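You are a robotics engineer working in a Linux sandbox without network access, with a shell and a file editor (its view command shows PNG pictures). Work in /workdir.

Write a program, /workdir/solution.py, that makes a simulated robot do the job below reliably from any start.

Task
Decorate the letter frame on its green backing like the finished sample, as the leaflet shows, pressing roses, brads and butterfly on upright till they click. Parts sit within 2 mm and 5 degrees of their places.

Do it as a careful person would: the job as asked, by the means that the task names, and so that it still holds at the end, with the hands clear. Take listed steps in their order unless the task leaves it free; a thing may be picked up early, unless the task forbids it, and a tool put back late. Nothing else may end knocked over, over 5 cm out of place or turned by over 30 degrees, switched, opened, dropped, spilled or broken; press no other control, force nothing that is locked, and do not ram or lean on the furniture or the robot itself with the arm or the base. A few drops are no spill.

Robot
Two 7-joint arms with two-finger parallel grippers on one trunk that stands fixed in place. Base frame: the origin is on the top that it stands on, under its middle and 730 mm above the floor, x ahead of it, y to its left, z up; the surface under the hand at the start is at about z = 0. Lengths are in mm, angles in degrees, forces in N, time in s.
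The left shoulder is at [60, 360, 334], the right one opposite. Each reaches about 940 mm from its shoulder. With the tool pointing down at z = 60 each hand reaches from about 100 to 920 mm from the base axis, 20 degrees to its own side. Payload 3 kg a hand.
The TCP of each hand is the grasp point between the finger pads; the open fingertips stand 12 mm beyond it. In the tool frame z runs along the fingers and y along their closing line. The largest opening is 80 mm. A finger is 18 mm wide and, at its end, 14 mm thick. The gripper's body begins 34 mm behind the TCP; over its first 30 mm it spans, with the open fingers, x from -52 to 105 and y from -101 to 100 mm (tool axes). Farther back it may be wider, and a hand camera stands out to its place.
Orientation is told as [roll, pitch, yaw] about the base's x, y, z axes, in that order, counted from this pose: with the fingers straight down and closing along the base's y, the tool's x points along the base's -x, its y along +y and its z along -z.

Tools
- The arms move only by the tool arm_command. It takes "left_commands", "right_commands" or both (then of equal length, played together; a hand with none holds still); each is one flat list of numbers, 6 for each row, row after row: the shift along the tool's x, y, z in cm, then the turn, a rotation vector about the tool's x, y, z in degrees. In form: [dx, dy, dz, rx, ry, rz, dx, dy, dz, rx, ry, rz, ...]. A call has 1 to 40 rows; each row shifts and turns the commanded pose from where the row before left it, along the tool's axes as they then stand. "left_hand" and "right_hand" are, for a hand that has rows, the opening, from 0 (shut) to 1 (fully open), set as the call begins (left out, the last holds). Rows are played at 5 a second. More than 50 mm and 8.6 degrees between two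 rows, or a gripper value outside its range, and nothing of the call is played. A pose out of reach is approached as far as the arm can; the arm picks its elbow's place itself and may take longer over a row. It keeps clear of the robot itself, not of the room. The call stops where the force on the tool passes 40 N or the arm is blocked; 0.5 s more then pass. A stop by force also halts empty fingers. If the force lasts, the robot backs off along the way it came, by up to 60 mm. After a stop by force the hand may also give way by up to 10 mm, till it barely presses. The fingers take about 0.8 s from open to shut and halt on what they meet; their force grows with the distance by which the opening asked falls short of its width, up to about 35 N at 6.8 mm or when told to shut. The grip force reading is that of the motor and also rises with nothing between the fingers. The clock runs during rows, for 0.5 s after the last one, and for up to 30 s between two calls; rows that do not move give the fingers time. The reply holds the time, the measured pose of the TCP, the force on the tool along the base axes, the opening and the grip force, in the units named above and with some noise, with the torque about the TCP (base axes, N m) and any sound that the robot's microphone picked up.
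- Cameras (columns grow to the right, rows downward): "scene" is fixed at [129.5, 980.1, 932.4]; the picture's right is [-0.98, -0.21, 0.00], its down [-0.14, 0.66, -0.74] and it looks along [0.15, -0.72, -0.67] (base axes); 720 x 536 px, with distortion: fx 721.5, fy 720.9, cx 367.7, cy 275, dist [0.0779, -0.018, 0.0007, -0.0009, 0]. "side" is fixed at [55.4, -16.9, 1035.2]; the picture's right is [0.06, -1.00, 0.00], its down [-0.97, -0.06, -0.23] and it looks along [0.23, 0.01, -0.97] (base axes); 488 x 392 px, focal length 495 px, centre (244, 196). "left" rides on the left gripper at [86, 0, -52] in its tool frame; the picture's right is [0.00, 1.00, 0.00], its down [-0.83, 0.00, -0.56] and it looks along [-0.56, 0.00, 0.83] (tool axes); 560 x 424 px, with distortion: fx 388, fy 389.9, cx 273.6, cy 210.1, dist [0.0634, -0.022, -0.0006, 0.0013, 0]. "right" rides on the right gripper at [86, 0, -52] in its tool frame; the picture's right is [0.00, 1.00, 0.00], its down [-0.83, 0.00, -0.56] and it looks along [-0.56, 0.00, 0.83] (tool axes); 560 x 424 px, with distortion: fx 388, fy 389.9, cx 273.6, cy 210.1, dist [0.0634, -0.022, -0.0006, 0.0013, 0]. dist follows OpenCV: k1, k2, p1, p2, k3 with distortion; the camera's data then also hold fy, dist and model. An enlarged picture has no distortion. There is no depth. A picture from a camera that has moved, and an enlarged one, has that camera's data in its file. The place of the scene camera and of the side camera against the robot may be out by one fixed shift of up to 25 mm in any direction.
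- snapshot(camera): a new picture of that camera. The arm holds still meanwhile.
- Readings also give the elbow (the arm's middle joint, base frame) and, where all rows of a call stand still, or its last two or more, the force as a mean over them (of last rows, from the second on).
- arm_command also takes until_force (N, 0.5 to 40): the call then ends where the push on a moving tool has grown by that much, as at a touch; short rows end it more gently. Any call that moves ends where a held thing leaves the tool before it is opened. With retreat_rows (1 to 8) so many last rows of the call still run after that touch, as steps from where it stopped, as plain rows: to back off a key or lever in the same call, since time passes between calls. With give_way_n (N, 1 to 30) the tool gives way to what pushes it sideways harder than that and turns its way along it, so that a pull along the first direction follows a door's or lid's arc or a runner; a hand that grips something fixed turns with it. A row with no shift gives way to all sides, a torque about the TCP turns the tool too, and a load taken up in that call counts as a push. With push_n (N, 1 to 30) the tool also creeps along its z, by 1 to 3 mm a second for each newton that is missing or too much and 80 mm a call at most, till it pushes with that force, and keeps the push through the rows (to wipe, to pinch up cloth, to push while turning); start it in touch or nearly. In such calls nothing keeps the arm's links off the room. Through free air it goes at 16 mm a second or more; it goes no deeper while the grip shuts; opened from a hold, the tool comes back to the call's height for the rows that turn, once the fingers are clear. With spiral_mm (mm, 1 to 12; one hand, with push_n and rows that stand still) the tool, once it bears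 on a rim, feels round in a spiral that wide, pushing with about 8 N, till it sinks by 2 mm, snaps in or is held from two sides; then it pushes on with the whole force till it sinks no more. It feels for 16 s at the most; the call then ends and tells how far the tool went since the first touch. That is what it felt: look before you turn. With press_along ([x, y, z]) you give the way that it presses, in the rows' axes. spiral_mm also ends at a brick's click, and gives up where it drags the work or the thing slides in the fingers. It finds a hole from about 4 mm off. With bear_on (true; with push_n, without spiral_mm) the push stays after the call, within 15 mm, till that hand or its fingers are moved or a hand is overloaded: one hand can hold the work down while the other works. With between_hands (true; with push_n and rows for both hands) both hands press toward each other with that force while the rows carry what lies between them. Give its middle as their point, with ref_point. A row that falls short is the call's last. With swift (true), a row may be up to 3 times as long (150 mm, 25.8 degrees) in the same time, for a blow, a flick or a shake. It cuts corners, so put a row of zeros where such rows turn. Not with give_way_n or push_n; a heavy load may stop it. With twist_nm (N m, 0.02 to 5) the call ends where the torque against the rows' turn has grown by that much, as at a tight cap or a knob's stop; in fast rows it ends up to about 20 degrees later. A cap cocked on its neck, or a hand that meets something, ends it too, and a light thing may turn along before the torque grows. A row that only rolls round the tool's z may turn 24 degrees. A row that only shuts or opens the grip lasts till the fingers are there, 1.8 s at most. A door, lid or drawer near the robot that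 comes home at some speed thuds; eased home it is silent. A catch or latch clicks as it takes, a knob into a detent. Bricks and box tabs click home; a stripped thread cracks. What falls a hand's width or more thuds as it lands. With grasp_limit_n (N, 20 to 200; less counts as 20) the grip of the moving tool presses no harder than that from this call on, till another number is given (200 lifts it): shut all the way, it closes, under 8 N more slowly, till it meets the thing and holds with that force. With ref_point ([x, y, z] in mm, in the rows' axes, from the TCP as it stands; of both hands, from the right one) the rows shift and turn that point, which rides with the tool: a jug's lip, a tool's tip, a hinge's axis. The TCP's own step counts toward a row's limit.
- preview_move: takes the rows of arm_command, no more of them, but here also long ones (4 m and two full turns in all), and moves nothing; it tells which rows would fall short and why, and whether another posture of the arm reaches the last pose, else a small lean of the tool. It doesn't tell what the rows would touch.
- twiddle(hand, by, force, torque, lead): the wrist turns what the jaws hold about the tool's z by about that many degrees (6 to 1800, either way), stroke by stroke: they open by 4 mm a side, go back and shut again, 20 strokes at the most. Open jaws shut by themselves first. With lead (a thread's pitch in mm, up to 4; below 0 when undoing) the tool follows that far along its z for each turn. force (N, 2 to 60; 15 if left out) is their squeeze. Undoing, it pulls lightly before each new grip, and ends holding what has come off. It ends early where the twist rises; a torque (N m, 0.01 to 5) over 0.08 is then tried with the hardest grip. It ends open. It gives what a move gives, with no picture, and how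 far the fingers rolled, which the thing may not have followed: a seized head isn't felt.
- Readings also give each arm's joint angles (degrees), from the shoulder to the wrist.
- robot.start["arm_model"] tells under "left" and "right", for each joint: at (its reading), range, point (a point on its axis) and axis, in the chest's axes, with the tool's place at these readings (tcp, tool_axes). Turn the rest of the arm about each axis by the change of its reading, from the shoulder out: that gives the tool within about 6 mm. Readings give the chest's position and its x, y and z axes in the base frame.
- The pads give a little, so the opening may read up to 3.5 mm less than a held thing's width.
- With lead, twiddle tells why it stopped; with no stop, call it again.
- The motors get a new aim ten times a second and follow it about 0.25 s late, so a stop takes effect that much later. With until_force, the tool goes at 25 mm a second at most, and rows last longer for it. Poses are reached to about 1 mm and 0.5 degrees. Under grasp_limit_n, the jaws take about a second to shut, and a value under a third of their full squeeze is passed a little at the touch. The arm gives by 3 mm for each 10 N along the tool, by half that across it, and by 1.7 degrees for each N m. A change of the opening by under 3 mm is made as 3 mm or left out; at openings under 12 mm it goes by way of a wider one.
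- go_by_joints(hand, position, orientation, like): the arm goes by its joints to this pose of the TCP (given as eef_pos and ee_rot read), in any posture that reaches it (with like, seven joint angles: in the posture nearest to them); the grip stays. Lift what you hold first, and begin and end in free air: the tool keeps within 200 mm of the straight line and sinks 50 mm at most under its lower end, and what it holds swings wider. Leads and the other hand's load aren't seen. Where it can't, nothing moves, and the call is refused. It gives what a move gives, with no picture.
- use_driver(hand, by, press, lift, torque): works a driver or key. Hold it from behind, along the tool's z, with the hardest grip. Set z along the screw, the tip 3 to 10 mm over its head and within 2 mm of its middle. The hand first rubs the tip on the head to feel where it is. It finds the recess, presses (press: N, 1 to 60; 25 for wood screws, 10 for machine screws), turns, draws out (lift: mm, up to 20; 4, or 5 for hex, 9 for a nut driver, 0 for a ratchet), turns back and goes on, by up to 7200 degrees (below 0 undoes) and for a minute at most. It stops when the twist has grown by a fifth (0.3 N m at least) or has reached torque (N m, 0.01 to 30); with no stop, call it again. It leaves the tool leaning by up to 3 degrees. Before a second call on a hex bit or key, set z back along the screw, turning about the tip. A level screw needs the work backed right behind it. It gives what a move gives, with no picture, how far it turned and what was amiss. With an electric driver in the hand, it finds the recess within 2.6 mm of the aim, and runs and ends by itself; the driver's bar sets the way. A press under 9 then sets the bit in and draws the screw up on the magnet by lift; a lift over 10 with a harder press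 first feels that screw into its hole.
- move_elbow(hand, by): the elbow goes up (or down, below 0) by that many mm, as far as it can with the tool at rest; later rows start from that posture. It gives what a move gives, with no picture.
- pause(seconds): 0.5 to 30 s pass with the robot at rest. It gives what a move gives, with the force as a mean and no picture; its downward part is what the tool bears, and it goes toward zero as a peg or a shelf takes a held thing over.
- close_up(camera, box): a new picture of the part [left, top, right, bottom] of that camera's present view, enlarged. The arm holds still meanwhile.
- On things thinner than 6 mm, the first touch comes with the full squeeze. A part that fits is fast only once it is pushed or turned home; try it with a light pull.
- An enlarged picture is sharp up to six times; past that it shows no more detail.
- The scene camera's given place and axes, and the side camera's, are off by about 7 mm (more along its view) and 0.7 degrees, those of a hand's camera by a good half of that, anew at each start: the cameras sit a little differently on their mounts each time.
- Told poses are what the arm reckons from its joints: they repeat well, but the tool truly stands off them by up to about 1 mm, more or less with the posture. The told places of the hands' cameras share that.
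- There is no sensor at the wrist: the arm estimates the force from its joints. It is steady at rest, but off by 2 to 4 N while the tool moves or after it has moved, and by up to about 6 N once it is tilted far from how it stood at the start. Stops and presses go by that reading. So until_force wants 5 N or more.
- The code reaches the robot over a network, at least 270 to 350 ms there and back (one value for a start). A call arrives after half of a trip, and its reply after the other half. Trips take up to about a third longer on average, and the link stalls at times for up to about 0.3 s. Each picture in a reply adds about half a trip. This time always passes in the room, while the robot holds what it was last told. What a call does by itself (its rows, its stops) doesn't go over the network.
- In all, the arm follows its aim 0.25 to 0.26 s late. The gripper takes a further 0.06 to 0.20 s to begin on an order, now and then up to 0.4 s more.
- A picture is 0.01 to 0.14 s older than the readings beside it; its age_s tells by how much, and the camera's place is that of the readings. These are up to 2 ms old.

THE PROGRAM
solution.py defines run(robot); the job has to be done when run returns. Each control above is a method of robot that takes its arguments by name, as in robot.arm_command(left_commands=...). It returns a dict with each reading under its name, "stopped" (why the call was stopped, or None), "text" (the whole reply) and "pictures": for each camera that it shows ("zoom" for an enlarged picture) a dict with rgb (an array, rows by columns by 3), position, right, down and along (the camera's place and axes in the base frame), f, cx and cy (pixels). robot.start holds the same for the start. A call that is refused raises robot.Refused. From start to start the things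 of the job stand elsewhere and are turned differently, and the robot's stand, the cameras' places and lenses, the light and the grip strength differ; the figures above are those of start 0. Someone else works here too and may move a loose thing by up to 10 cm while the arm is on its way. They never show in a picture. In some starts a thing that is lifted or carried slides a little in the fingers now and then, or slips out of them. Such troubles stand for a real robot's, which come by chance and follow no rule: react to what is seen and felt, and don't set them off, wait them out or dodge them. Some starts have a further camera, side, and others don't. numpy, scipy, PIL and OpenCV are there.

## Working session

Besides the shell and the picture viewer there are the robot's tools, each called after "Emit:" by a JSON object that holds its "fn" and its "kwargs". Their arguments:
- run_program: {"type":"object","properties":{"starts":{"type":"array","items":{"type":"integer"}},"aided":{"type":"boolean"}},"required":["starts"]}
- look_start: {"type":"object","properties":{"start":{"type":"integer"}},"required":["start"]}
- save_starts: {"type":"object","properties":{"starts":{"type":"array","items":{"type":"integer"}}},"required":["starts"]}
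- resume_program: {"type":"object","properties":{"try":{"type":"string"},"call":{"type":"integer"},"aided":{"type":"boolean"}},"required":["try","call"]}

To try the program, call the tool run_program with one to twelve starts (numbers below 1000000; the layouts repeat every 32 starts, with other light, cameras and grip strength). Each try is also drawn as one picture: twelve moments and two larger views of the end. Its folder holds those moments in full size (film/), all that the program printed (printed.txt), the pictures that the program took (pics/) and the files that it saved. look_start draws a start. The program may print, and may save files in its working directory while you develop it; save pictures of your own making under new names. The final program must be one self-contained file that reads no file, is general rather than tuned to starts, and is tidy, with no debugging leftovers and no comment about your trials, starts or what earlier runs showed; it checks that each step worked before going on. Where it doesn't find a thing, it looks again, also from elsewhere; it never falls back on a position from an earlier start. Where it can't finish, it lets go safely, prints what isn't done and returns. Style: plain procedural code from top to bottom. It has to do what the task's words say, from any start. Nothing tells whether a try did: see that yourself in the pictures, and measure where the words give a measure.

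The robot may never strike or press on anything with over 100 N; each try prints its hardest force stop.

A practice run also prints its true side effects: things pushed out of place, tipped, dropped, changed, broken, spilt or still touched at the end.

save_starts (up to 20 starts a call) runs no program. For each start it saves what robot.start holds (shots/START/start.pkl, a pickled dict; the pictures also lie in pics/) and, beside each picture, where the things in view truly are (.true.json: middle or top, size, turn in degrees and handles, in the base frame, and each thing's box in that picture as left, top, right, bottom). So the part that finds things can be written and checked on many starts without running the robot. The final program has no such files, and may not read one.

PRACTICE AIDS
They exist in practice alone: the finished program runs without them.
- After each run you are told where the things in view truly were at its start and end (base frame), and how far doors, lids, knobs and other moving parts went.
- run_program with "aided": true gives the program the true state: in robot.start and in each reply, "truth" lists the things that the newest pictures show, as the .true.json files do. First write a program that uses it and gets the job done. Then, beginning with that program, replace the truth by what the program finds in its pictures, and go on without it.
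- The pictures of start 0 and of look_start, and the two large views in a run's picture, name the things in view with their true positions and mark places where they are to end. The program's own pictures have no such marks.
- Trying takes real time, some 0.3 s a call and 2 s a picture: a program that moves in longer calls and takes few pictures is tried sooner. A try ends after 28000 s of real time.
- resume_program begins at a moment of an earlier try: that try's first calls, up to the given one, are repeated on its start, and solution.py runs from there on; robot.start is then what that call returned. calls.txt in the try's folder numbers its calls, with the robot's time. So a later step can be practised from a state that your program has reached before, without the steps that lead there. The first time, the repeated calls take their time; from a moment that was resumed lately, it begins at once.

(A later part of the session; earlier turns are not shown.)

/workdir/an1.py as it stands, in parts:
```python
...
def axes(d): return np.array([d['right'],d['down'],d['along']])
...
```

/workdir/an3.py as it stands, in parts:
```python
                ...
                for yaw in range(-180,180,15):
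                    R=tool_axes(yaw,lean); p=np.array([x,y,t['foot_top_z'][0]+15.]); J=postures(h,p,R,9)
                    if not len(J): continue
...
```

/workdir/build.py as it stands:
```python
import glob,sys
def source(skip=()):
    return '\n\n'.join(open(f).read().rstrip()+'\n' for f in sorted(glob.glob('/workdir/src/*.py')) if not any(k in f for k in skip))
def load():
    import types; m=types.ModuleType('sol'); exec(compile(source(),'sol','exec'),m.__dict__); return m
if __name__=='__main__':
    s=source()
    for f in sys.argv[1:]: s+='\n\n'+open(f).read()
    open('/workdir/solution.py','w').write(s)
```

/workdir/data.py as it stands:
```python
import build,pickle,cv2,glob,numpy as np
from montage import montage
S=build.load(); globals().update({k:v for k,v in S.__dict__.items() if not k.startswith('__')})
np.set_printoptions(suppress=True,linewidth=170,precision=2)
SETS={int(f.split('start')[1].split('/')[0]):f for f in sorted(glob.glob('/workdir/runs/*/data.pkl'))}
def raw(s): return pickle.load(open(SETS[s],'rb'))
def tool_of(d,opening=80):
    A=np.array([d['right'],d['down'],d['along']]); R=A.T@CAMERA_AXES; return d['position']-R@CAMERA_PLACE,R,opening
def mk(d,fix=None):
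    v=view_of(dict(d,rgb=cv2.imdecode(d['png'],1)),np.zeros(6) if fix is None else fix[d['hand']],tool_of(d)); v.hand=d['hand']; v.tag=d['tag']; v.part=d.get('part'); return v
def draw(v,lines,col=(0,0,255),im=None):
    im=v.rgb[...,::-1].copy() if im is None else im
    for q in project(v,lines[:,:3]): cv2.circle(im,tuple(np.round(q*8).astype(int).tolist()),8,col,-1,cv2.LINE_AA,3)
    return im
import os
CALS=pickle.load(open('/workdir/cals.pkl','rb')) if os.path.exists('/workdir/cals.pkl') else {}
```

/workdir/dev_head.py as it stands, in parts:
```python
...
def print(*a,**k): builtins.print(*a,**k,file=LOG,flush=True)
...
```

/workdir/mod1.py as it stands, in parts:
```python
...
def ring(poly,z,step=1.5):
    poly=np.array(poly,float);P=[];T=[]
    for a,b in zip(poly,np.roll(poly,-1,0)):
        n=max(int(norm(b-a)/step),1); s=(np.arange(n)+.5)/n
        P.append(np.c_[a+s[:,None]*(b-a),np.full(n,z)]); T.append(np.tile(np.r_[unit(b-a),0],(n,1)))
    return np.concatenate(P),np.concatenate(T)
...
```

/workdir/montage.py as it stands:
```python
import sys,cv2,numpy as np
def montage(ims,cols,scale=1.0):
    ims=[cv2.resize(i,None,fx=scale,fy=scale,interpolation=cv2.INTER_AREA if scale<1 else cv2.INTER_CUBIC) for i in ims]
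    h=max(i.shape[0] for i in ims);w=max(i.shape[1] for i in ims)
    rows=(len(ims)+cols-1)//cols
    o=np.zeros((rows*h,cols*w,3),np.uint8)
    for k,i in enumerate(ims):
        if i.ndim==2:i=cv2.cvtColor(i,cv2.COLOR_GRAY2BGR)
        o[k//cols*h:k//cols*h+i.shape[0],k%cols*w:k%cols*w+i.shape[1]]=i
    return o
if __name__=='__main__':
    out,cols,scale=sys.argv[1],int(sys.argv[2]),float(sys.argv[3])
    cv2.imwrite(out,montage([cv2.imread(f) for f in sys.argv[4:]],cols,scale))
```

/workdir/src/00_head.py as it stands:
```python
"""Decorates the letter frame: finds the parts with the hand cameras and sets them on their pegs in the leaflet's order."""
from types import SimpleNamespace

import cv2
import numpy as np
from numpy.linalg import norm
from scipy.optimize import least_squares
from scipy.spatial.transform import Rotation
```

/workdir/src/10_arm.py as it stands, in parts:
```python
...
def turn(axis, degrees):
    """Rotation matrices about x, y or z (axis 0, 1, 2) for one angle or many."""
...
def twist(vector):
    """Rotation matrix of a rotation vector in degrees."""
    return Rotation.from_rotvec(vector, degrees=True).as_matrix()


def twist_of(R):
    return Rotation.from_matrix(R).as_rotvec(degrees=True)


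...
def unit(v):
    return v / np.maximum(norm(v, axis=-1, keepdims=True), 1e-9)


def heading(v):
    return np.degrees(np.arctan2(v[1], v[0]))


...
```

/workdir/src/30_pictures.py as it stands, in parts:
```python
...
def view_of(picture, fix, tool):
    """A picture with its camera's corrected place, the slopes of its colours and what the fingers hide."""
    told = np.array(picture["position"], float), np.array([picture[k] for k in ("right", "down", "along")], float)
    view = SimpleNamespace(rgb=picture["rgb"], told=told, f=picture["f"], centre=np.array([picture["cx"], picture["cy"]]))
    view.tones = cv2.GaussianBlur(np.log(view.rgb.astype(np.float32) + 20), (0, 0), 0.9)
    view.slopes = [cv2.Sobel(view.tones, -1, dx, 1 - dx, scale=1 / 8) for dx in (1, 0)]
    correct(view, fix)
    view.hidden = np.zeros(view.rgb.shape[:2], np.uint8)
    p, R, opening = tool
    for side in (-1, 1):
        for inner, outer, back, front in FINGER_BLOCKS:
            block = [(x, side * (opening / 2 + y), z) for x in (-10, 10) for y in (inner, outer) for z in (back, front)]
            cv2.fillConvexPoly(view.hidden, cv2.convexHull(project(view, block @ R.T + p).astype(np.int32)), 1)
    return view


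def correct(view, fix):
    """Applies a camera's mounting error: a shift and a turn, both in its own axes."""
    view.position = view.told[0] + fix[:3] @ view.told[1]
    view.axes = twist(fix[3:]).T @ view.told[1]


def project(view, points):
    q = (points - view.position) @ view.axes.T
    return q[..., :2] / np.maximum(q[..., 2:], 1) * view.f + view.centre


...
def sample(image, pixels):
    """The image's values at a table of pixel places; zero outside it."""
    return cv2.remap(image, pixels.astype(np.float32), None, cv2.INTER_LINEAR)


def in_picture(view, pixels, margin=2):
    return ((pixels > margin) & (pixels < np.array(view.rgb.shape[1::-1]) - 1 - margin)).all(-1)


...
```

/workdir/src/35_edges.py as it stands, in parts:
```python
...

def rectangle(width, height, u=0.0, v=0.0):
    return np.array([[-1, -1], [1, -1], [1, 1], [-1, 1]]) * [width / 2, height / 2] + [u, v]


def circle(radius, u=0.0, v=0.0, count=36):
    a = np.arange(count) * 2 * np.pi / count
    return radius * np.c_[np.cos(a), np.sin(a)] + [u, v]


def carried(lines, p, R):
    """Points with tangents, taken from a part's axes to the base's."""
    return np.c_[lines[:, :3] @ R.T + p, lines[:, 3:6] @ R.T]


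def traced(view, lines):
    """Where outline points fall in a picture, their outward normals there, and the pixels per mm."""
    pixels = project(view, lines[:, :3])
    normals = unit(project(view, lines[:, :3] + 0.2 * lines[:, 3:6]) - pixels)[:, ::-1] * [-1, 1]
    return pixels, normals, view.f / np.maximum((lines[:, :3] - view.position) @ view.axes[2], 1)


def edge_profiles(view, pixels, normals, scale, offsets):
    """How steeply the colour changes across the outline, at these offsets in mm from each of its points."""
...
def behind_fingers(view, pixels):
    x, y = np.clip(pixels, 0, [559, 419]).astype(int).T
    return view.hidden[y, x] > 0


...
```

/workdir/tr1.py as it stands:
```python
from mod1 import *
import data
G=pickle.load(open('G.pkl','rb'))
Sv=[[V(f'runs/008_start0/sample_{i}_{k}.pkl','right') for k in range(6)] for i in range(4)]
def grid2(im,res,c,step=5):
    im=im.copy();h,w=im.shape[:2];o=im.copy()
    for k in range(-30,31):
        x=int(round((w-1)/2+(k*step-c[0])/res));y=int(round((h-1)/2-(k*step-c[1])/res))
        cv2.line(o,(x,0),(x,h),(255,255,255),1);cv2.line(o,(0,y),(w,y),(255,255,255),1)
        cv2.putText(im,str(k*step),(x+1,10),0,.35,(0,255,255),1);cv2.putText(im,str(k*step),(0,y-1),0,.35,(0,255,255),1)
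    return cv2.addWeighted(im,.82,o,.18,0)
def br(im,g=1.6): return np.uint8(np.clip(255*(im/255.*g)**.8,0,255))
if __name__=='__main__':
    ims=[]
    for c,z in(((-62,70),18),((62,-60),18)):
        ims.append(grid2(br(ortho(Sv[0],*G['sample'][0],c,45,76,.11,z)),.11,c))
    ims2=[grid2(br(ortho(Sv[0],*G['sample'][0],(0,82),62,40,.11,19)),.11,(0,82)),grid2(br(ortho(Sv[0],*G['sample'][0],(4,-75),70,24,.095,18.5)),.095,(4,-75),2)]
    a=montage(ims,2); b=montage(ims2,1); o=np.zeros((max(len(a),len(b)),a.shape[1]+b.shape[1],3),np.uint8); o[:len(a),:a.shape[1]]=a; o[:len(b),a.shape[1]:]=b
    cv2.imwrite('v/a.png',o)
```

View /workdir/v/a.png

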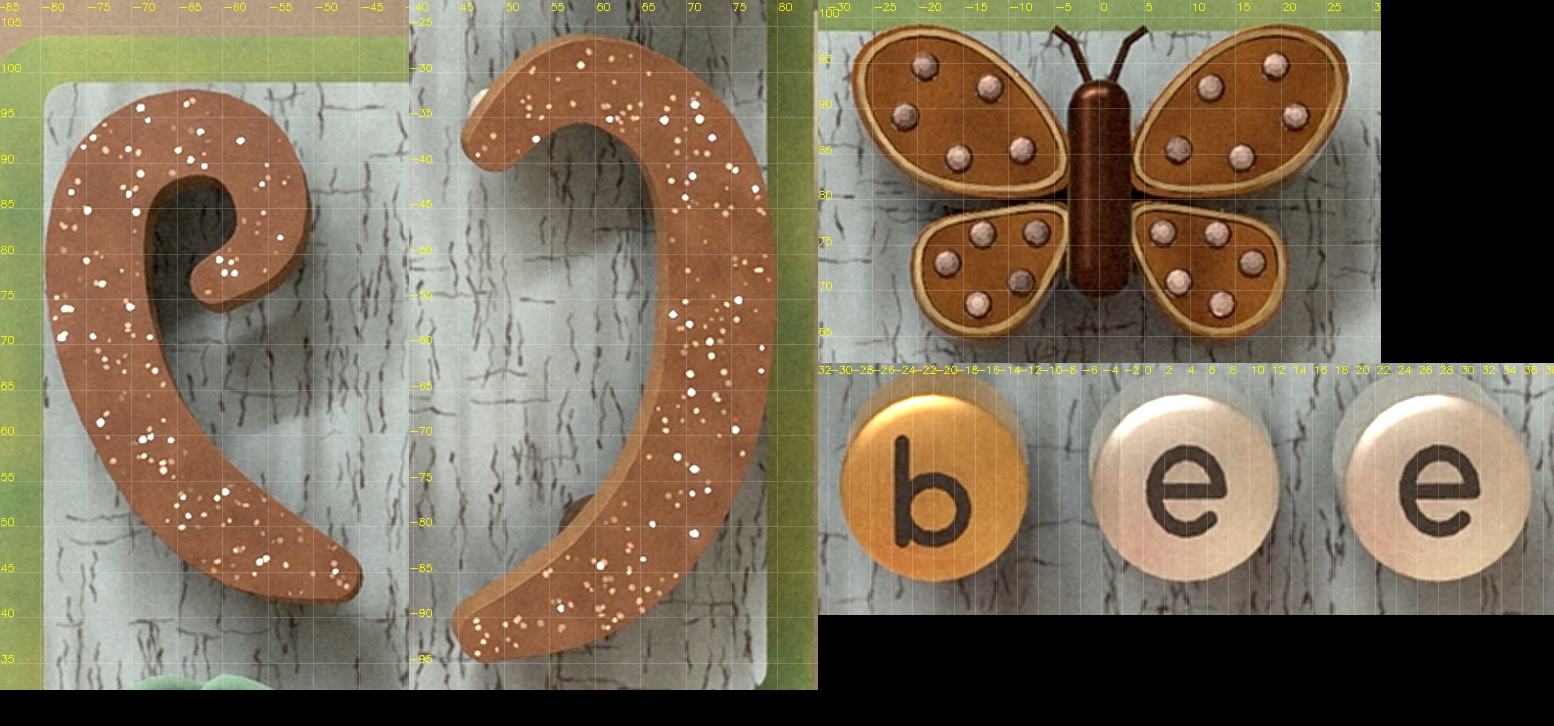

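```bash
cd /workdir && cat > tr2.py <<'E'
from data import *
from tr1 import grid2,br
def ortho(v,t,z,half,res):
    c=np.array(t['centre'],float); c[2]-=t['size'][2]/2; n=int(2*half/res)
    g=(np.arange(n)-(n-1)/2)*res; P=np.stack([*np.meshgrid(g,-g),np.full((n,n),float(z))],-1)@turn(2,t['yaw']).T+c
    return sample(v.rgb,project(v,P))[...,::-1].copy()
def tops(name):
    for s in SETS:
        D=raw(s)
        for d in D['views']:
            if d['tag']=='top' and name in D['truth'][d['part']]['name'] and D['truth'][d['part']]['tilt']==0: yield s,mk(d,CALS[s]),D['truth'][d['part']]
if __name__=='__main__':
    ims=[grid2(ortho(v,t,7,30,.16),.16,(0,0)) for s,v,t in tops('collar')][:4]
    cv2.imwrite('v/a.png',montage(ims,4))
E
python3 tr2.py
```

```text
(no output)
```

View /workdir/v/a.png

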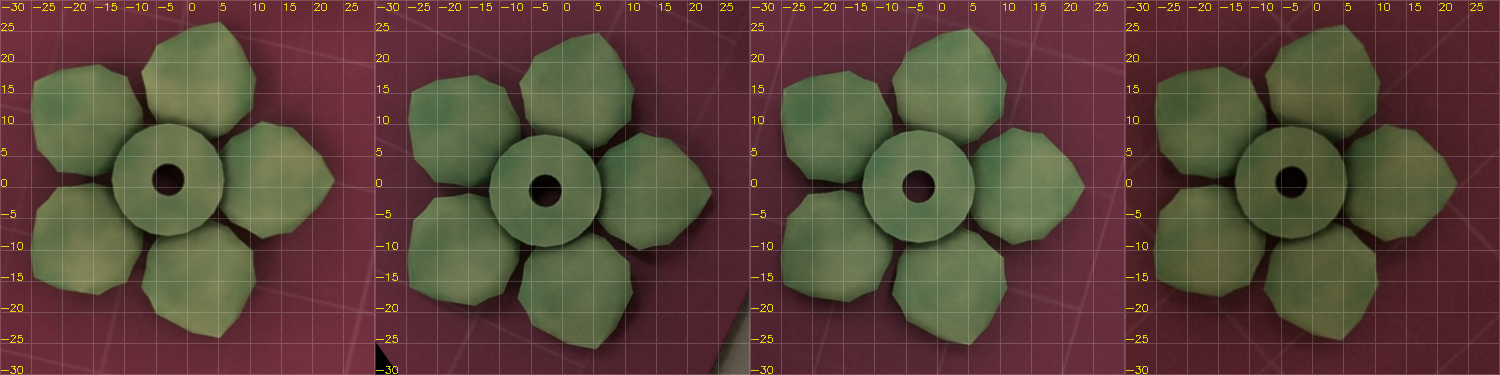

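```bash
cd /workdir && cat > t1.py <<'E'
from tr1 import *
ims=[]
for c,z,half in(((-62,21),8+12,14),((60,40),16+13,19),((-60,-26),16+14,21)):
    pass
from tr2 import tops,ortho as o2
for name,z,half,k in(('teal',13,14.5,(39,0)),('pink',13,20,(56,0)),('cream',14,22,(39,0))):
    s,v,t=[a for a in tops(name) if a[0]==k[0]][k[1]]
    ims.append(grid2(br(o2(v,t,z,half,half/258),1.15),half/258,(0,0),2 if 0 else 5))
cv2.imwrite('v/a.png',montage(ims,3))
E
python3 t1.py
```

```text
(no output)
```

View /workdir/v/a.png

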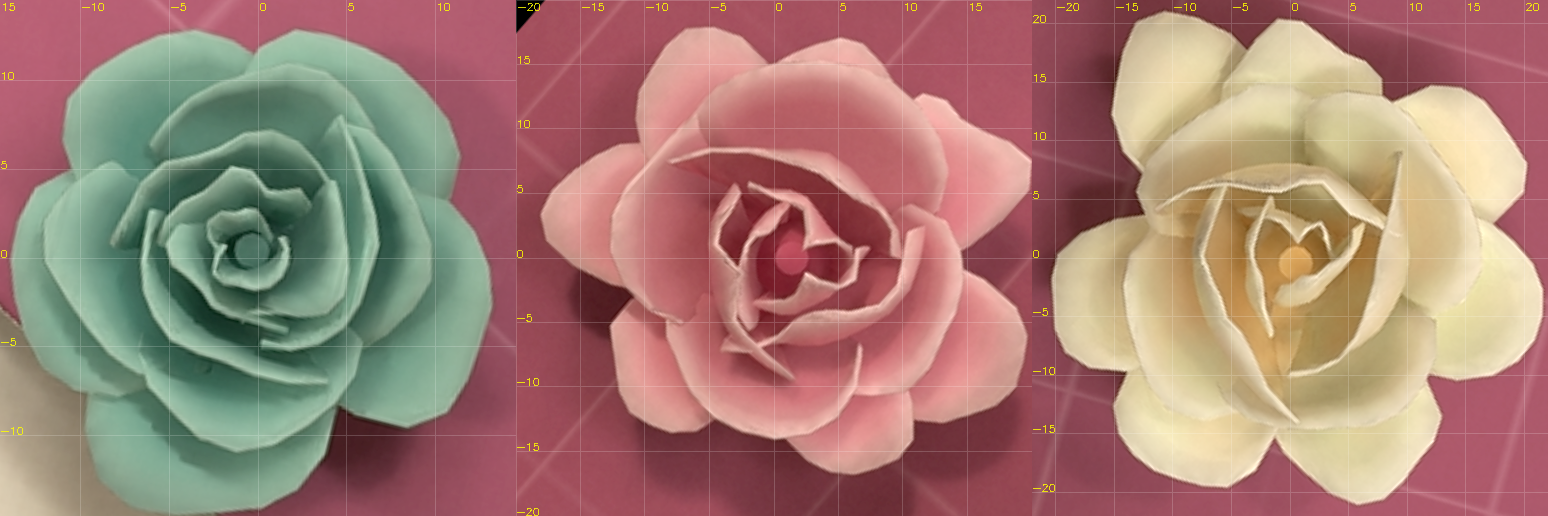

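```bash
cd /workdir && python3 - <<'E'
import re
s=open('src/00_head.py').read()
s=s.replace("from scipy.optimize import least_squares\n","from scipy.interpolate import CubicSpline\nfrom scipy.optimize import least_squares\n")
open('src/00_head.py','w').write(s)
E
cat > tables0.py <<'E'
import numpy as np,json
def px(rows,c,res,zs):
    return [[round(v,1) for x,y in r for v in ((x-c[0])*res,(c[1]-y)*res,z)] for r,z in zip(rows,zs)]
teal=[[(76,172),(68,105),(125,45),(200,31),(252,53)],[(256,52),(300,30),(400,60),(457,140),(450,198)],[(452,202),(488,255),(482,360),(415,426),(338,405)],[(334,412),(300,490),(205,516),(110,485),(88,398)],[(135,395),(60,378),(14,300),(22,215),(72,172)],
[(152,150),(190,95),(265,65),(325,72),(358,120)],[(355,122),(405,165),(430,245),(415,305),(362,352)],[(358,365),(325,420),(250,451),(185,425),(142,360)],[(138,375),(80,320),(46,250),(66,195),(115,163)],
[(115,240),(145,180),(200,143),(275,132),(325,180)],[(342,118),(365,180),(377,240),(350,310),(290,345)],[(325,381),(240,365),(175,335),(145,280),(152,212)]]
pink=[[(643,150),(638,105),(668,42),(715,28),(763,62)],[(768,62),(805,48),(843,39),(875,55),(893,80)],[(920,96),(960,112),(1032,165),(1010,215),(963,250)],[(965,272),(1010,300),(1026,345),(990,408),(915,416)],[(912,400),(908,448),(865,473),(820,467),(790,440)],[(705,425),(660,431),(622,400),(611,335),(630,302)],[(618,280),(570,262),(542,216),(580,158),(640,144)],
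[(700,115),(745,70),(835,60),(920,105),(946,185)],[(945,222),(962,280),(945,355),(905,395),(862,392)],[(860,350),(840,410),(775,438),(700,415),(667,345)],[(680,322),(630,290),(611,225),(640,165),(698,115)],
[(670,161),(740,150),(820,160),(875,200),(897,255)],[(914,228),(905,280),(860,310),(795,320),(748,348)],[(793,378),(745,340),(722,290),(714,235),(737,186)]]
cream=[[(1140,170),(1113,100),(1145,14),(1205,17),(1247,48)],[(1228,85),(1250,45),(1280,19),(1345,45),(1382,90)],[(1395,102),(1455,86),(1510,130),(1526,180),(1493,222)],[(1497,226),(1535,270),(1535,335),(1490,372),(1432,375)],[(1430,382),(1440,435),(1365,503),(1315,482),(1277,438)],[(1272,438),(1230,487),(1165,474),(1118,420),(1128,372)],[(1128,370),(1075,352),(1052,280),(1080,230),(1140,215)],
[(1138,195),(1165,135),(1215,100),(1275,85),(1325,100)],[(1345,95),(1400,105),(1455,175),(1479,260),(1450,310)],[(1436,320),(1430,385),(1385,420),(1335,429),(1285,425)],[(1245,418),(1175,398),(1135,340),(1125,275),(1150,230)],
[(1160,207),(1210,185),(1275,183),(1330,186),(1385,228)],[(1398,155),(1396,230),(1385,290),(1345,358),(1292,375)],[(1295,420),(1245,375),(1210,315),(1198,255),(1222,190)]]
T=dict(TEAL_PETALS=px(teal,(252,251),.0562*1.01,[10]*5+[13]*4+[15.5]*3),PINK_PETALS=px(pink,(791,258),.0775,[11]*7+[14.5]*4+[18]*3),CREAM_PETALS=px(cream,(1295,263),.0853,[12]*7+[16]*4+[20]*3))
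cu=[(-60.8,77.3,2.7),(-56.5,80.3,3.4),(-55.2,86,3.9),(-58,91.5,4.4),(-64,93.3,4.7),(-71,90,5.1),(-74.6,80,5.4),(-73,68,5.5),(-67.5,56.5,5.3),(-59,49,4.6),(-48.7,44.7,3)]
lo=[(49,-38,2.9),(53,-33.5,4),(59,-31.2,4.7),(67,-34.5,5.3),(72.5,-45,5.7),(73.8,-57,5.9),(72,-71,5.9),(64,-84,5.4),(56,-89,4.4),(48,-92,3)]
T['CURLED_PATH']=(np.array(cu)-[-65,70,0]).tolist(); T['LONG_PATH']=(np.array(lo)-[65,-60,0]).tolist()
T['LETTER_HALF']=[(11,52),(29.7,-38),(34,-38),(34,-46),(8,-46),(8,-38),(12.6,-38),(9.6,-21)]
T['LETTER_EYE']=[(0,29),(6.8,-8)]
T['WINGS']=[[3.5,2,6,8,12.5,15,20,18,26,16,27.3,11.5,23,4,16,-.2,8,-.6,4,.3],[3.5,-3,5,-9,9,-15,14,-16.4,19,-14,20.7,-8.5,19,-4,13,-1.8,7,-1.2,4,-1.8]]
T['LEAF']=[(8.6,2.5,5.5),(11,6.8,6),(15.2,9.5,7),(19.8,8.4,7),(23.6,4.7,6.5),(26.7,0,6)]
T['B_STEM']=[(-3.05,4.4),(-3.05,-5.1)]; T['B_BOWL']=[2.95,-.05,-2.0]; T['E_BAR']=[(-3.1,-.3),(3.3,-.3)]; T['E_BOW']=[3.2,3.7,0,-.25]
json.dump(T,open('tables.json','w'))
E
python3 tables0.py
cat > src/42_shapes.py <<'E'
def spline(points, count):
    """Points on a smooth curve through the given ones."""
    run = np.r_[0, np.cumsum(norm(np.diff(np.array(points)[:, :2], axis=0), axis=1))]
    return CubicSpline(run, points, bc_type="natural")(np.linspace(0, run[-1], count))


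def stroke(path):
    """The outline of a pen stroke with round ends, along rows of u, v and half its width."""
    path = spline(path, 36)
    index = np.r_[0:36, [35] * 5, 35:-1:-1, [0] * 5]
    angle = np.radians(heading(np.gradient(path[:, :2], axis=0).T)[index] + np.r_[[-90] * 36, -60:90:30, [90] * 36, 120:270:30])
    return path[index, :2] + path[index, 2:] * np.c_[np.cos(angle), np.sin(angle)]


def at_heights(outline, *heights):
    return [np.c_[outline, np.full(len(outline), float(z))] for z in heights]


def mirrored(half, factor=(-1, 1)):
    return np.r_[half, np.array(half)[::-1] * factor]


def turned_solid(profile, u=0.0, v=0.0):
    """Points on a round body with these pairs of radius and height."""
    return np.concatenate([at_heights(circle(radius, u, v, 28), z)[0] for radius, z in profile])


def shape_of(lumps=(), sheets=(), top=(), under=()):
    """A part's form: convex lumps and flat sheets, with the lines that show from above and from below."""
    pieces = list(lumps) + list(sheets)
    ends = np.cumsum([len(piece) for piece in pieces])
    cloud = np.concatenate(pieces)
    return SimpleNamespace(
        cloud=cloud, pieces=[(slice(end - len(piece), end), i < len(lumps)) for i, (piece, end) in enumerate(zip(pieces, ends))],
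        top=np.concatenate([np.zeros((0, 6)), *top]), under=np.concatenate([np.zeros((0, 6)), *under]),
        middle=np.array([0, 0, cloud[:, 2].max() / 2]), radius=norm(cloud[:, :2], axis=1).max())


def foot_lines(radius):
    return [ring(circle(radius), 0), ring(circle(2.65), 0, 0.8)]


def rose_shape(petals, stem):
    rims = [spline(np.reshape(petal, (-1, 3)), 12) for petal in petals]
    root = turned_solid([(stem - 2, 7.5)])[::4]
    heart = turned_solid([(stem - 2, 7.5), (4, np.max(rims, (0, 1))[2])])
    lumps = [np.r_[rim, root] for rim in rims] + [heart, turned_solid([(stem, 0), (stem, 7.5)])]
    return shape_of(lumps, top=[with_tangents(rim)[1:-1] for rim in rims], under=foot_lines(stem))


def brad_shape(strokes):
    body = turned_solid([(9, 0), (9, 4.3), (9, 8.6), (8.4, 9.8), (7, 10.5), (4, 10.9)])
    lines = [ring(stroke(np.c_[path, [0.68] * len(path)]), 10.9, 0.7) for path in strokes]
    return shape_of([body], top=lines, under=foot_lines(9))


def swirl_shape(path, sockets):
    outline = stroke(path)
    return shape_of([turned_solid([(5.3, 0), (5.3, 6)], *socket) for socket in sockets],
                    at_heights(outline, 6, 8, 10), [ring(outline, 10)])


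def make_shapes():
    """The forms of all kinds of parts; each has its origin on its underside."""
    border = np.r_[rectangle(163.7, 203.7)[[0, 1, 2, 3, 0]], rectangle(76, 112, 0, 4)[[0, 1, 2, 3, 0]]]
    holes = [ring(circle(3.3, *peg), 8) for peg in FRAME_HOLES]
    letter, eye = mirrored(LETTER_HALF), mirrored(LETTER_EYE)[1:]
    wings = [spline(np.reshape(wing, (-1, 2)), 32) * (side, 1) for wing in WINGS for side in (1, -1)]
    body = stroke([(0, -8.5, 3.4), (0, 8.7, 3.4)])[::3]
    leaves = [mirrored(LEAF, (1, -1, 1)) @ turn(2, 72 * i).T for i in range(5)]
    dome = [(7, 0), (7, 4)] + [(7 * np.cos(a), 8 + 7 * np.sin(a)) for a in np.linspace(0, 1.5, 8)]
    bow = np.radians(np.linspace(-5, 312, 12))
    return {
        "frame": shape_of([], at_heights(border, 0, 8), [ring(border[:4], 8, 3), ring(border[5:9], 8, 2)] + holes),
        "curled swirl": swirl_shape(CURLED_PATH, [(-9, 8), (6, -20)]),
        "long swirl": swirl_shape(LONG_PATH, [(7.5, 15), (-2, -24)]),
        "letter": shape_of([turned_solid([(5, 0), (5, 6)], *foot) for foot in [(0, 36), (-19, -33), (19, -38)]],
                           at_heights(np.r_[letter, letter[:1], eye, eye[:1]], 6, 10, 14), [ring(letter, 14, 2), ring(eye, 14, 2)]),
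        "butterfly": shape_of([np.concatenate(at_heights(o, 5.5, 11.3)) for o in wings + [body]] + [turned_solid([(8.2, 0), (8.2, 6)])],
                              top=[ring(wing, 11.3) for wing in wings], under=foot_lines(8.2)),
        "collar": shape_of(leaves + [turned_solid([(8, 0), (8.9, 8)])], top=[ring(circle(8.9), 8), ring(circle(2.65), 8, 0.8)]),
        "pearl": shape_of([turned_solid(dome)], under=foot_lines(7)),
        "brass brad": brad_shape([B_STEM, circle(*B_BOWL, 12)[np.r_[7:12, 0:6]]]),
        "steel brad": brad_shape([E_BAR, np.c_[np.cos(bow), np.sin(bow)] * E_BOW[:2] + E_BOW[2:]]),
        "teal rose": rose_shape(TEAL_PETALS, 7.3),
        "pink rose": rose_shape(PINK_PETALS, 7.3),
        "cream rose": rose_shape(CREAM_PETALS, 7.3)}
E
cat > mktab.py <<'E'
import json,numpy as np
T=json.load(open('/workdir/tables.json'))
def f(v,nd=1): return ('%.*f'%(nd,v)).rstrip('0').rstrip('.').replace('-0','0') if abs(v)<.5*10**-nd else ('%.*f'%(nd,v)).rstrip('0').rstrip('.')
def tup(r,nd=1): return '('+', '.join(f(v,nd) or '0' for v in r)+')'
def fold(name,rows,nd=1):
    out=name+' = ['; pad=' '*len(out); line=out; L=[]
    for r in rows:
        t=tup(r,nd)+', '
        if len(line)+len(t)>122: L.append(line.rstrip()); line=pad
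        line+=t
    return '\n'.join(L+[line[:-2]+']'])+'\n'
s="# ---------------------------------------------------------------- the parts' forms, in mm: u to the right, v up, then height\n\n"
s+="FRAME_HOLES = [(-36, 91), (26, -95)]\n"
for k in('CURLED_PATH','LONG_PATH','LETTER_HALF','LETTER_EYE','WINGS','LEAF'): s+=fold(k,T[k])
s+=f"B_STEM, B_BOWL = [{tup(T['B_STEM'][0],2)}, {tup(T['B_STEM'][1],2)}], {tup(T['B_BOWL'],2)}\n"
s+=f"E_BAR, E_BOW = [{tup(T['E_BAR'][0],2)}, {tup(T['E_BAR'][1],2)}], {tup(T['E_BOW'],2)}\n"
s+="\n# Five points on the rim of each petal.\n"
for k in('TEAL_PETALS','PINK_PETALS','CREAM_PETALS'): s+=k+' = [\n'+',\n'.join('    '+tup(r) for r in T[k])+']\n'
open('/workdir/src/40_tables.py','w').write(s)
E
python3 mktab.py
python3 - <<'E'
s=open('/workdir/src/35_edges.py').read()
s=s.replace('''def rectangle(width''','''def with_tangents(points):
    return np.c_[points, unit(np.gradient(points, axis=0))]


def rectangle(width''')
open('/workdir/src/35_edges.py','w').write(s)
s=open('/workdir/src/30_pictures.py').read()
s=s.replace('''    correct(view, fix)
    view.hidden''','''    view.grain = 0.008 + 1.5 * np.median(norm(view.slopes[0], axis=2))
    correct(view, fix)
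    view.hidden''')
open('/workdir/src/30_pictures.py','w').write(s)
E
cat > src/45_fitting.py <<'E'
# ---------------------------------------------------------------- fitting forms to pictures

def paint(canvas, shape, pixels, value=1):
    """Fills a part's picture, given where its points fall."""
    fine = np.int32(np.clip(pixels, -4000, 4000) * 16)
    for span, convex in shape.pieces:
        cv2.fillPoly(canvas, [cv2.convexHull(fine[span]) if convex else fine[span]], value, shift=4)
    return canvas


def expected_edges(view, shape, p, R, detail=260):
    """The edges that a part shows in a picture: pixels, outward normals, depths, and which lie on its silhouette."""
    points = shape.cloud @ R.T + p
    pixels = project(view, points)
    zoom = (detail - 6) / np.ptp(pixels, axis=0).max()
    corner = pixels.min(0) - 3 / zoom
    canvas = paint(np.zeros((detail, detail), np.uint8), shape, (pixels - corner) * zoom)
    contour = max(cv2.findContours(canvas, cv2.RETR_EXTERNAL, cv2.CHAIN_APPROX_NONE)[0], key=len)[:, 0] / zoom + corner
    near = contour[(np.arange(0, len(contour), 2 + detail // 60)[:, None] + np.arange(-3, 4)) % len(contour)]
    rim, normals = near[:, 2:5].mean(1), unit(near[:, 4:].sum(1) - near[:, :3].sum(1))[:, ::-1] * [-1, 1]
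    nearest = ((pixels * pixels).sum(1) - 2 * rim @ pixels.T).argmin(1)
    facing = unit(view.position - p) @ R[:, 2]
    lines = carried(shape.top if facing > 0.3 else shape.under if facing < -0.15 else shape.top[:0], p, R)
    marks, across, _ = traced(view, lines)
    depths = (np.r_[points[nearest], lines[:, :3]] - view.position) @ view.axes[2]
    return np.r_[rim, marks], np.r_[normals, across], np.maximum(depths, 1), np.arange(len(depths)) < len(rim)


def edge_worth(view, steepness):
    return steepness ** 2 / (steepness ** 2 + view.grain ** 2)


def nearby_edges(view, pixels, normals, scale, spread):
    """The offset in mm from each expected point to the edges near it, and how well one of them suits (0 to 1)."""
    offsets = np.linspace(-2.6, 2.6, 15 + 2 * int(6 * spread)) * spread
    profile = edge_profiles(view, pixels, normals, scale, offsets)
    before, here, after = profile[:, :-2], profile[:, 1:-1], profile[:, 2:]
    crest = (here > before) & (here >= after)
    places = offsets[1:-1] + crest * (offsets[1] - offsets[0]) * (after - before) / (4 * here - 2 * before - 2 * after + 1e-9)
    weights = crest * edge_worth(view, here) * np.exp(-0.5 * (places / spread) ** 2)
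    pull = weights * np.sqrt(here) + 1e-12
    return (pull * places).sum(1) / pull.sum(1), weights.max(1)


def refine(views, shape, p, R, firmness, spreads=(1.5, 1.5, 1, 1, 0.6, 0.6, 0.4, 0.4, 0.3, 0.3)):
    """Moves a part's pose until its edges lie on those of the pictures; gives the pose and the share of edges found.

    Firmness tells how strongly its middle's x, y, z and its three turns keep to where they began.
    """
    middle = first_middle = p + R @ shape.middle
    first_axes, hold = R, np.diag(np.square(firmness))
    for spread in spreads:
        stiffness, push, found = hold.copy(), hold @ np.r_[first_middle - middle, twist_of(first_axes @ R.T)], []
        for view in views:
            pixels, normals, depths, _ = expected_edges(view, shape, middle - R @ shape.middle, R)
            scale = view.f / depths
            offsets, worth = nearby_edges(view, pixels, normals, scale, max(spread, 1.2 / scale.mean()))
            seen = in_picture(view, pixels) & ~behind_fingers(view, pixels)
            rays = np.c_[(pixels - view.centre) / view.f, np.ones(len(pixels))]
            across = np.c_[normals, -(normals * rays[:, :2]).sum(1)] @ view.axes
            arms = view.position + depths[:, None] * rays @ view.axes - middle
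            slopes = np.c_[across, np.radians(np.cross(arms, across))]
            weighted = slopes.T * seen * worth / (worth + 0.25)
            stiffness, push = stiffness + weighted @ slopes, push + weighted @ offsets
            found.append(worth[seen].sum() / max(seen.sum(), 0.3 * len(seen)))
        step = np.linalg.solve(stiffness + np.diag([0.3, 0.3, 0.3, 0.003, 0.003, 0.003]), push)
        middle, R = middle + step[:3], twist(step[3:]) @ R
    return middle - R @ shape.middle, R, np.mean(found)
E
cat > inst.py <<'E'
from data import *
import mod1
KIND={'crackled frame':'frame','dotted letter':'letter','curled swirl':'curled swirl','long swirl':'long swirl','leaf collar':'collar','cream frame rose':'cream rose','pink frame rose':'pink rose','teal frame rose':'teal rose','bronze butterfly':'butterfly','brass letter brad':'brass brad','steel letter brad':'steel brad','pearl brad':'pearl'}
SH=make_shapes()
def origin(t):
    k=KIND[t['name']]; c=SH[k].cloud; off=(c.min(0)+c.max(0))/2; off[2]=t['size'][2]/2
    if 'rose' in k: off[:2]=0
    R=turn(2,t['yaw']); p=np.array(t['centre'],float)-R@off
    if t['tilt']==0: p[2]=t['foot_top_z'][0]
    return p,R
def instances(kind=None):
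    for s in SETS:
        D=raw(s)
        for i,t in enumerate(D['truth']):
            if kind in(None,KIND[t['name']]):
                vs=[mk(d,CALS[s]) for d in D['views'] if d.get('part')==i]
                if vs: yield s,t,vs
def show(v,shape,p,R,size=300,text=''):
    px,n,d,rim=expected_edges(v,shape,p,R); c=(px.min(0)+px.max(0))/2; k=size/(np.ptp(px,axis=0).max()*1.15+6)
    im=cv2.warpAffine(v.rgb[...,::-1],np.array([[k,0,size/2-c[0]*k],[0,k,size/2-c[1]*k]]),(size,size),flags=cv2.INTER_CUBIC)
    im=np.uint8(np.clip(255*(im/max(np.percentile(im,98),1))**.85,0,255))
    for q,r in zip((px-c)*k+size/2,rim): cv2.circle(im,tuple(np.round(q*8).astype(int).tolist()),6,(255,255,0) if r else (255,0,0),-1,cv2.LINE_AA,3)
    cv2.putText(im,text,(2,12),0,.4,(255,255,255)); return im
FLAT=[0,0,30,30,30,0]
if __name__=='__main__':
    import time
    ims=[]
    for k in SH:
        for s,t,vs in instances(k):
            if t['tilt']==0 and len(vs)>1:
                for v in vs[:2]:
                    t0=time.time(); p0,R0=origin(t); p,R,sc=refine([v],SH[k],p0,R0,FLAT,(3,2,1.5,1.5,1,1,.6,.6,.4,.4,.3,.3)); print(k,s,v.tag,p-p0,twist_of(R@R0.T),round(sc,2),round(v.grain,3),round(time.time()-t0,2))
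                    ims.append(show(v,SH[k],p,R,255,k))
                break
    cv2.imwrite('v/a.png',montage(ims,6))
E
python3 inst.py
```

```text
frame 34 top [ 0.63 -0.42 -0.02] [ 0.   -0.    0.26] 0.92 0.02 0.03
frame 34 side [-0.7  -0.41 -0.03] [-0.    0.03  0.24] 0.84 0.017 0.03
curled swirl 34 top [ 0.81  0.6  -0.  ] [0.   0.   1.91] 0.72 0.017 0.02
curled swirl 34 side [ 0.18 -0.67  0.  ] [-0.   -0.    2.09] 0.72 0.018 0.02
long swirl 45 top [ 0.52 -0.54  0.  ] [-0.   -0.   -2.35] 0.69 0.018 0.02
long swirl 45 side [-0.18  0.03  0.  ] [-0.   -0.   -1.62] 0.66 0.02 0.02
letter 34 top [ 1.7   0.41 -0.01] [-0.   -0.   -0.06] 0.74 0.018 0.02
letter 34 side [ 0.14  0.48 -0.01] [-0.    0.   -0.08] 0.63 0.018 0.02
butterfly 39 top [-1.23  0.19 -0.  ] [ 0.   -0.    0.32] 0.72 0.016 0.02
butterfly 39 side [-0.12 -0.64 -0.  ] [-0.   -0.   -0.73] 0.62 0.015 0.02
collar 45 top [-0.6   0.01  0.  ] [ 0.   -0.   -0.34] 0.81 0.018 0.02
collar 45 side [-1.21  1.03  0.  ] [-0.   -0.   -0.49] 0.65 0.018 0.02
pearl 52 top [-0.98  0.4   0.  ] [-0.    0.   -0.14] 0.98 0.024 0.01
pearl 52 side [-1.58  0.78  0.  ] [0.   0.   1.64] 0.87 0.024 0.01
brass brad 39 top [-1.01  0.03 -0.  ] [-0.    0.   -0.43] 0.85 0.019 0.02
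brass brad 39 side [-1.96 -0.27  0.  ] [-0.    0.   -0.87] 0.84 0.019 0.02
steel brad 45 top [ 0.12  0.34 -0.  ] [-0.   -0.    3.22] 0.86 0.019 0.01
steel brad 45 side [0.23 0.43 0.  ] [-0.   -0.    3.56] 0.77 0.017 0.01
teal rose 34 top [ 1.45  1.4  -0.  ] [ 0.   -0.   -0.37] 0.78 0.015 0.02
teal rose 34 side [ 1.42  0.68 -0.  ] [-0.    0.   -0.51] 0.66 0.014 0.02
pink rose 34 top [1.44 1.16 0.  ] [ 0.   -0.   -0.27] 0.7 0.017 0.02
pink rose 34 side [ 1.06 -0.    0.  ] [ 0.   -0.   -0.21] 0.58 0.017 0.02
cream rose 34 top [ 0.22 -0.28  0.  ] [ 0.   -0.    0.37] 0.69 0.018 0.02
cream rose 34 side [-0.21 -0.05 -0.  ] [ 0.    0.   -0.44] 0.42 0.018 0.02
```

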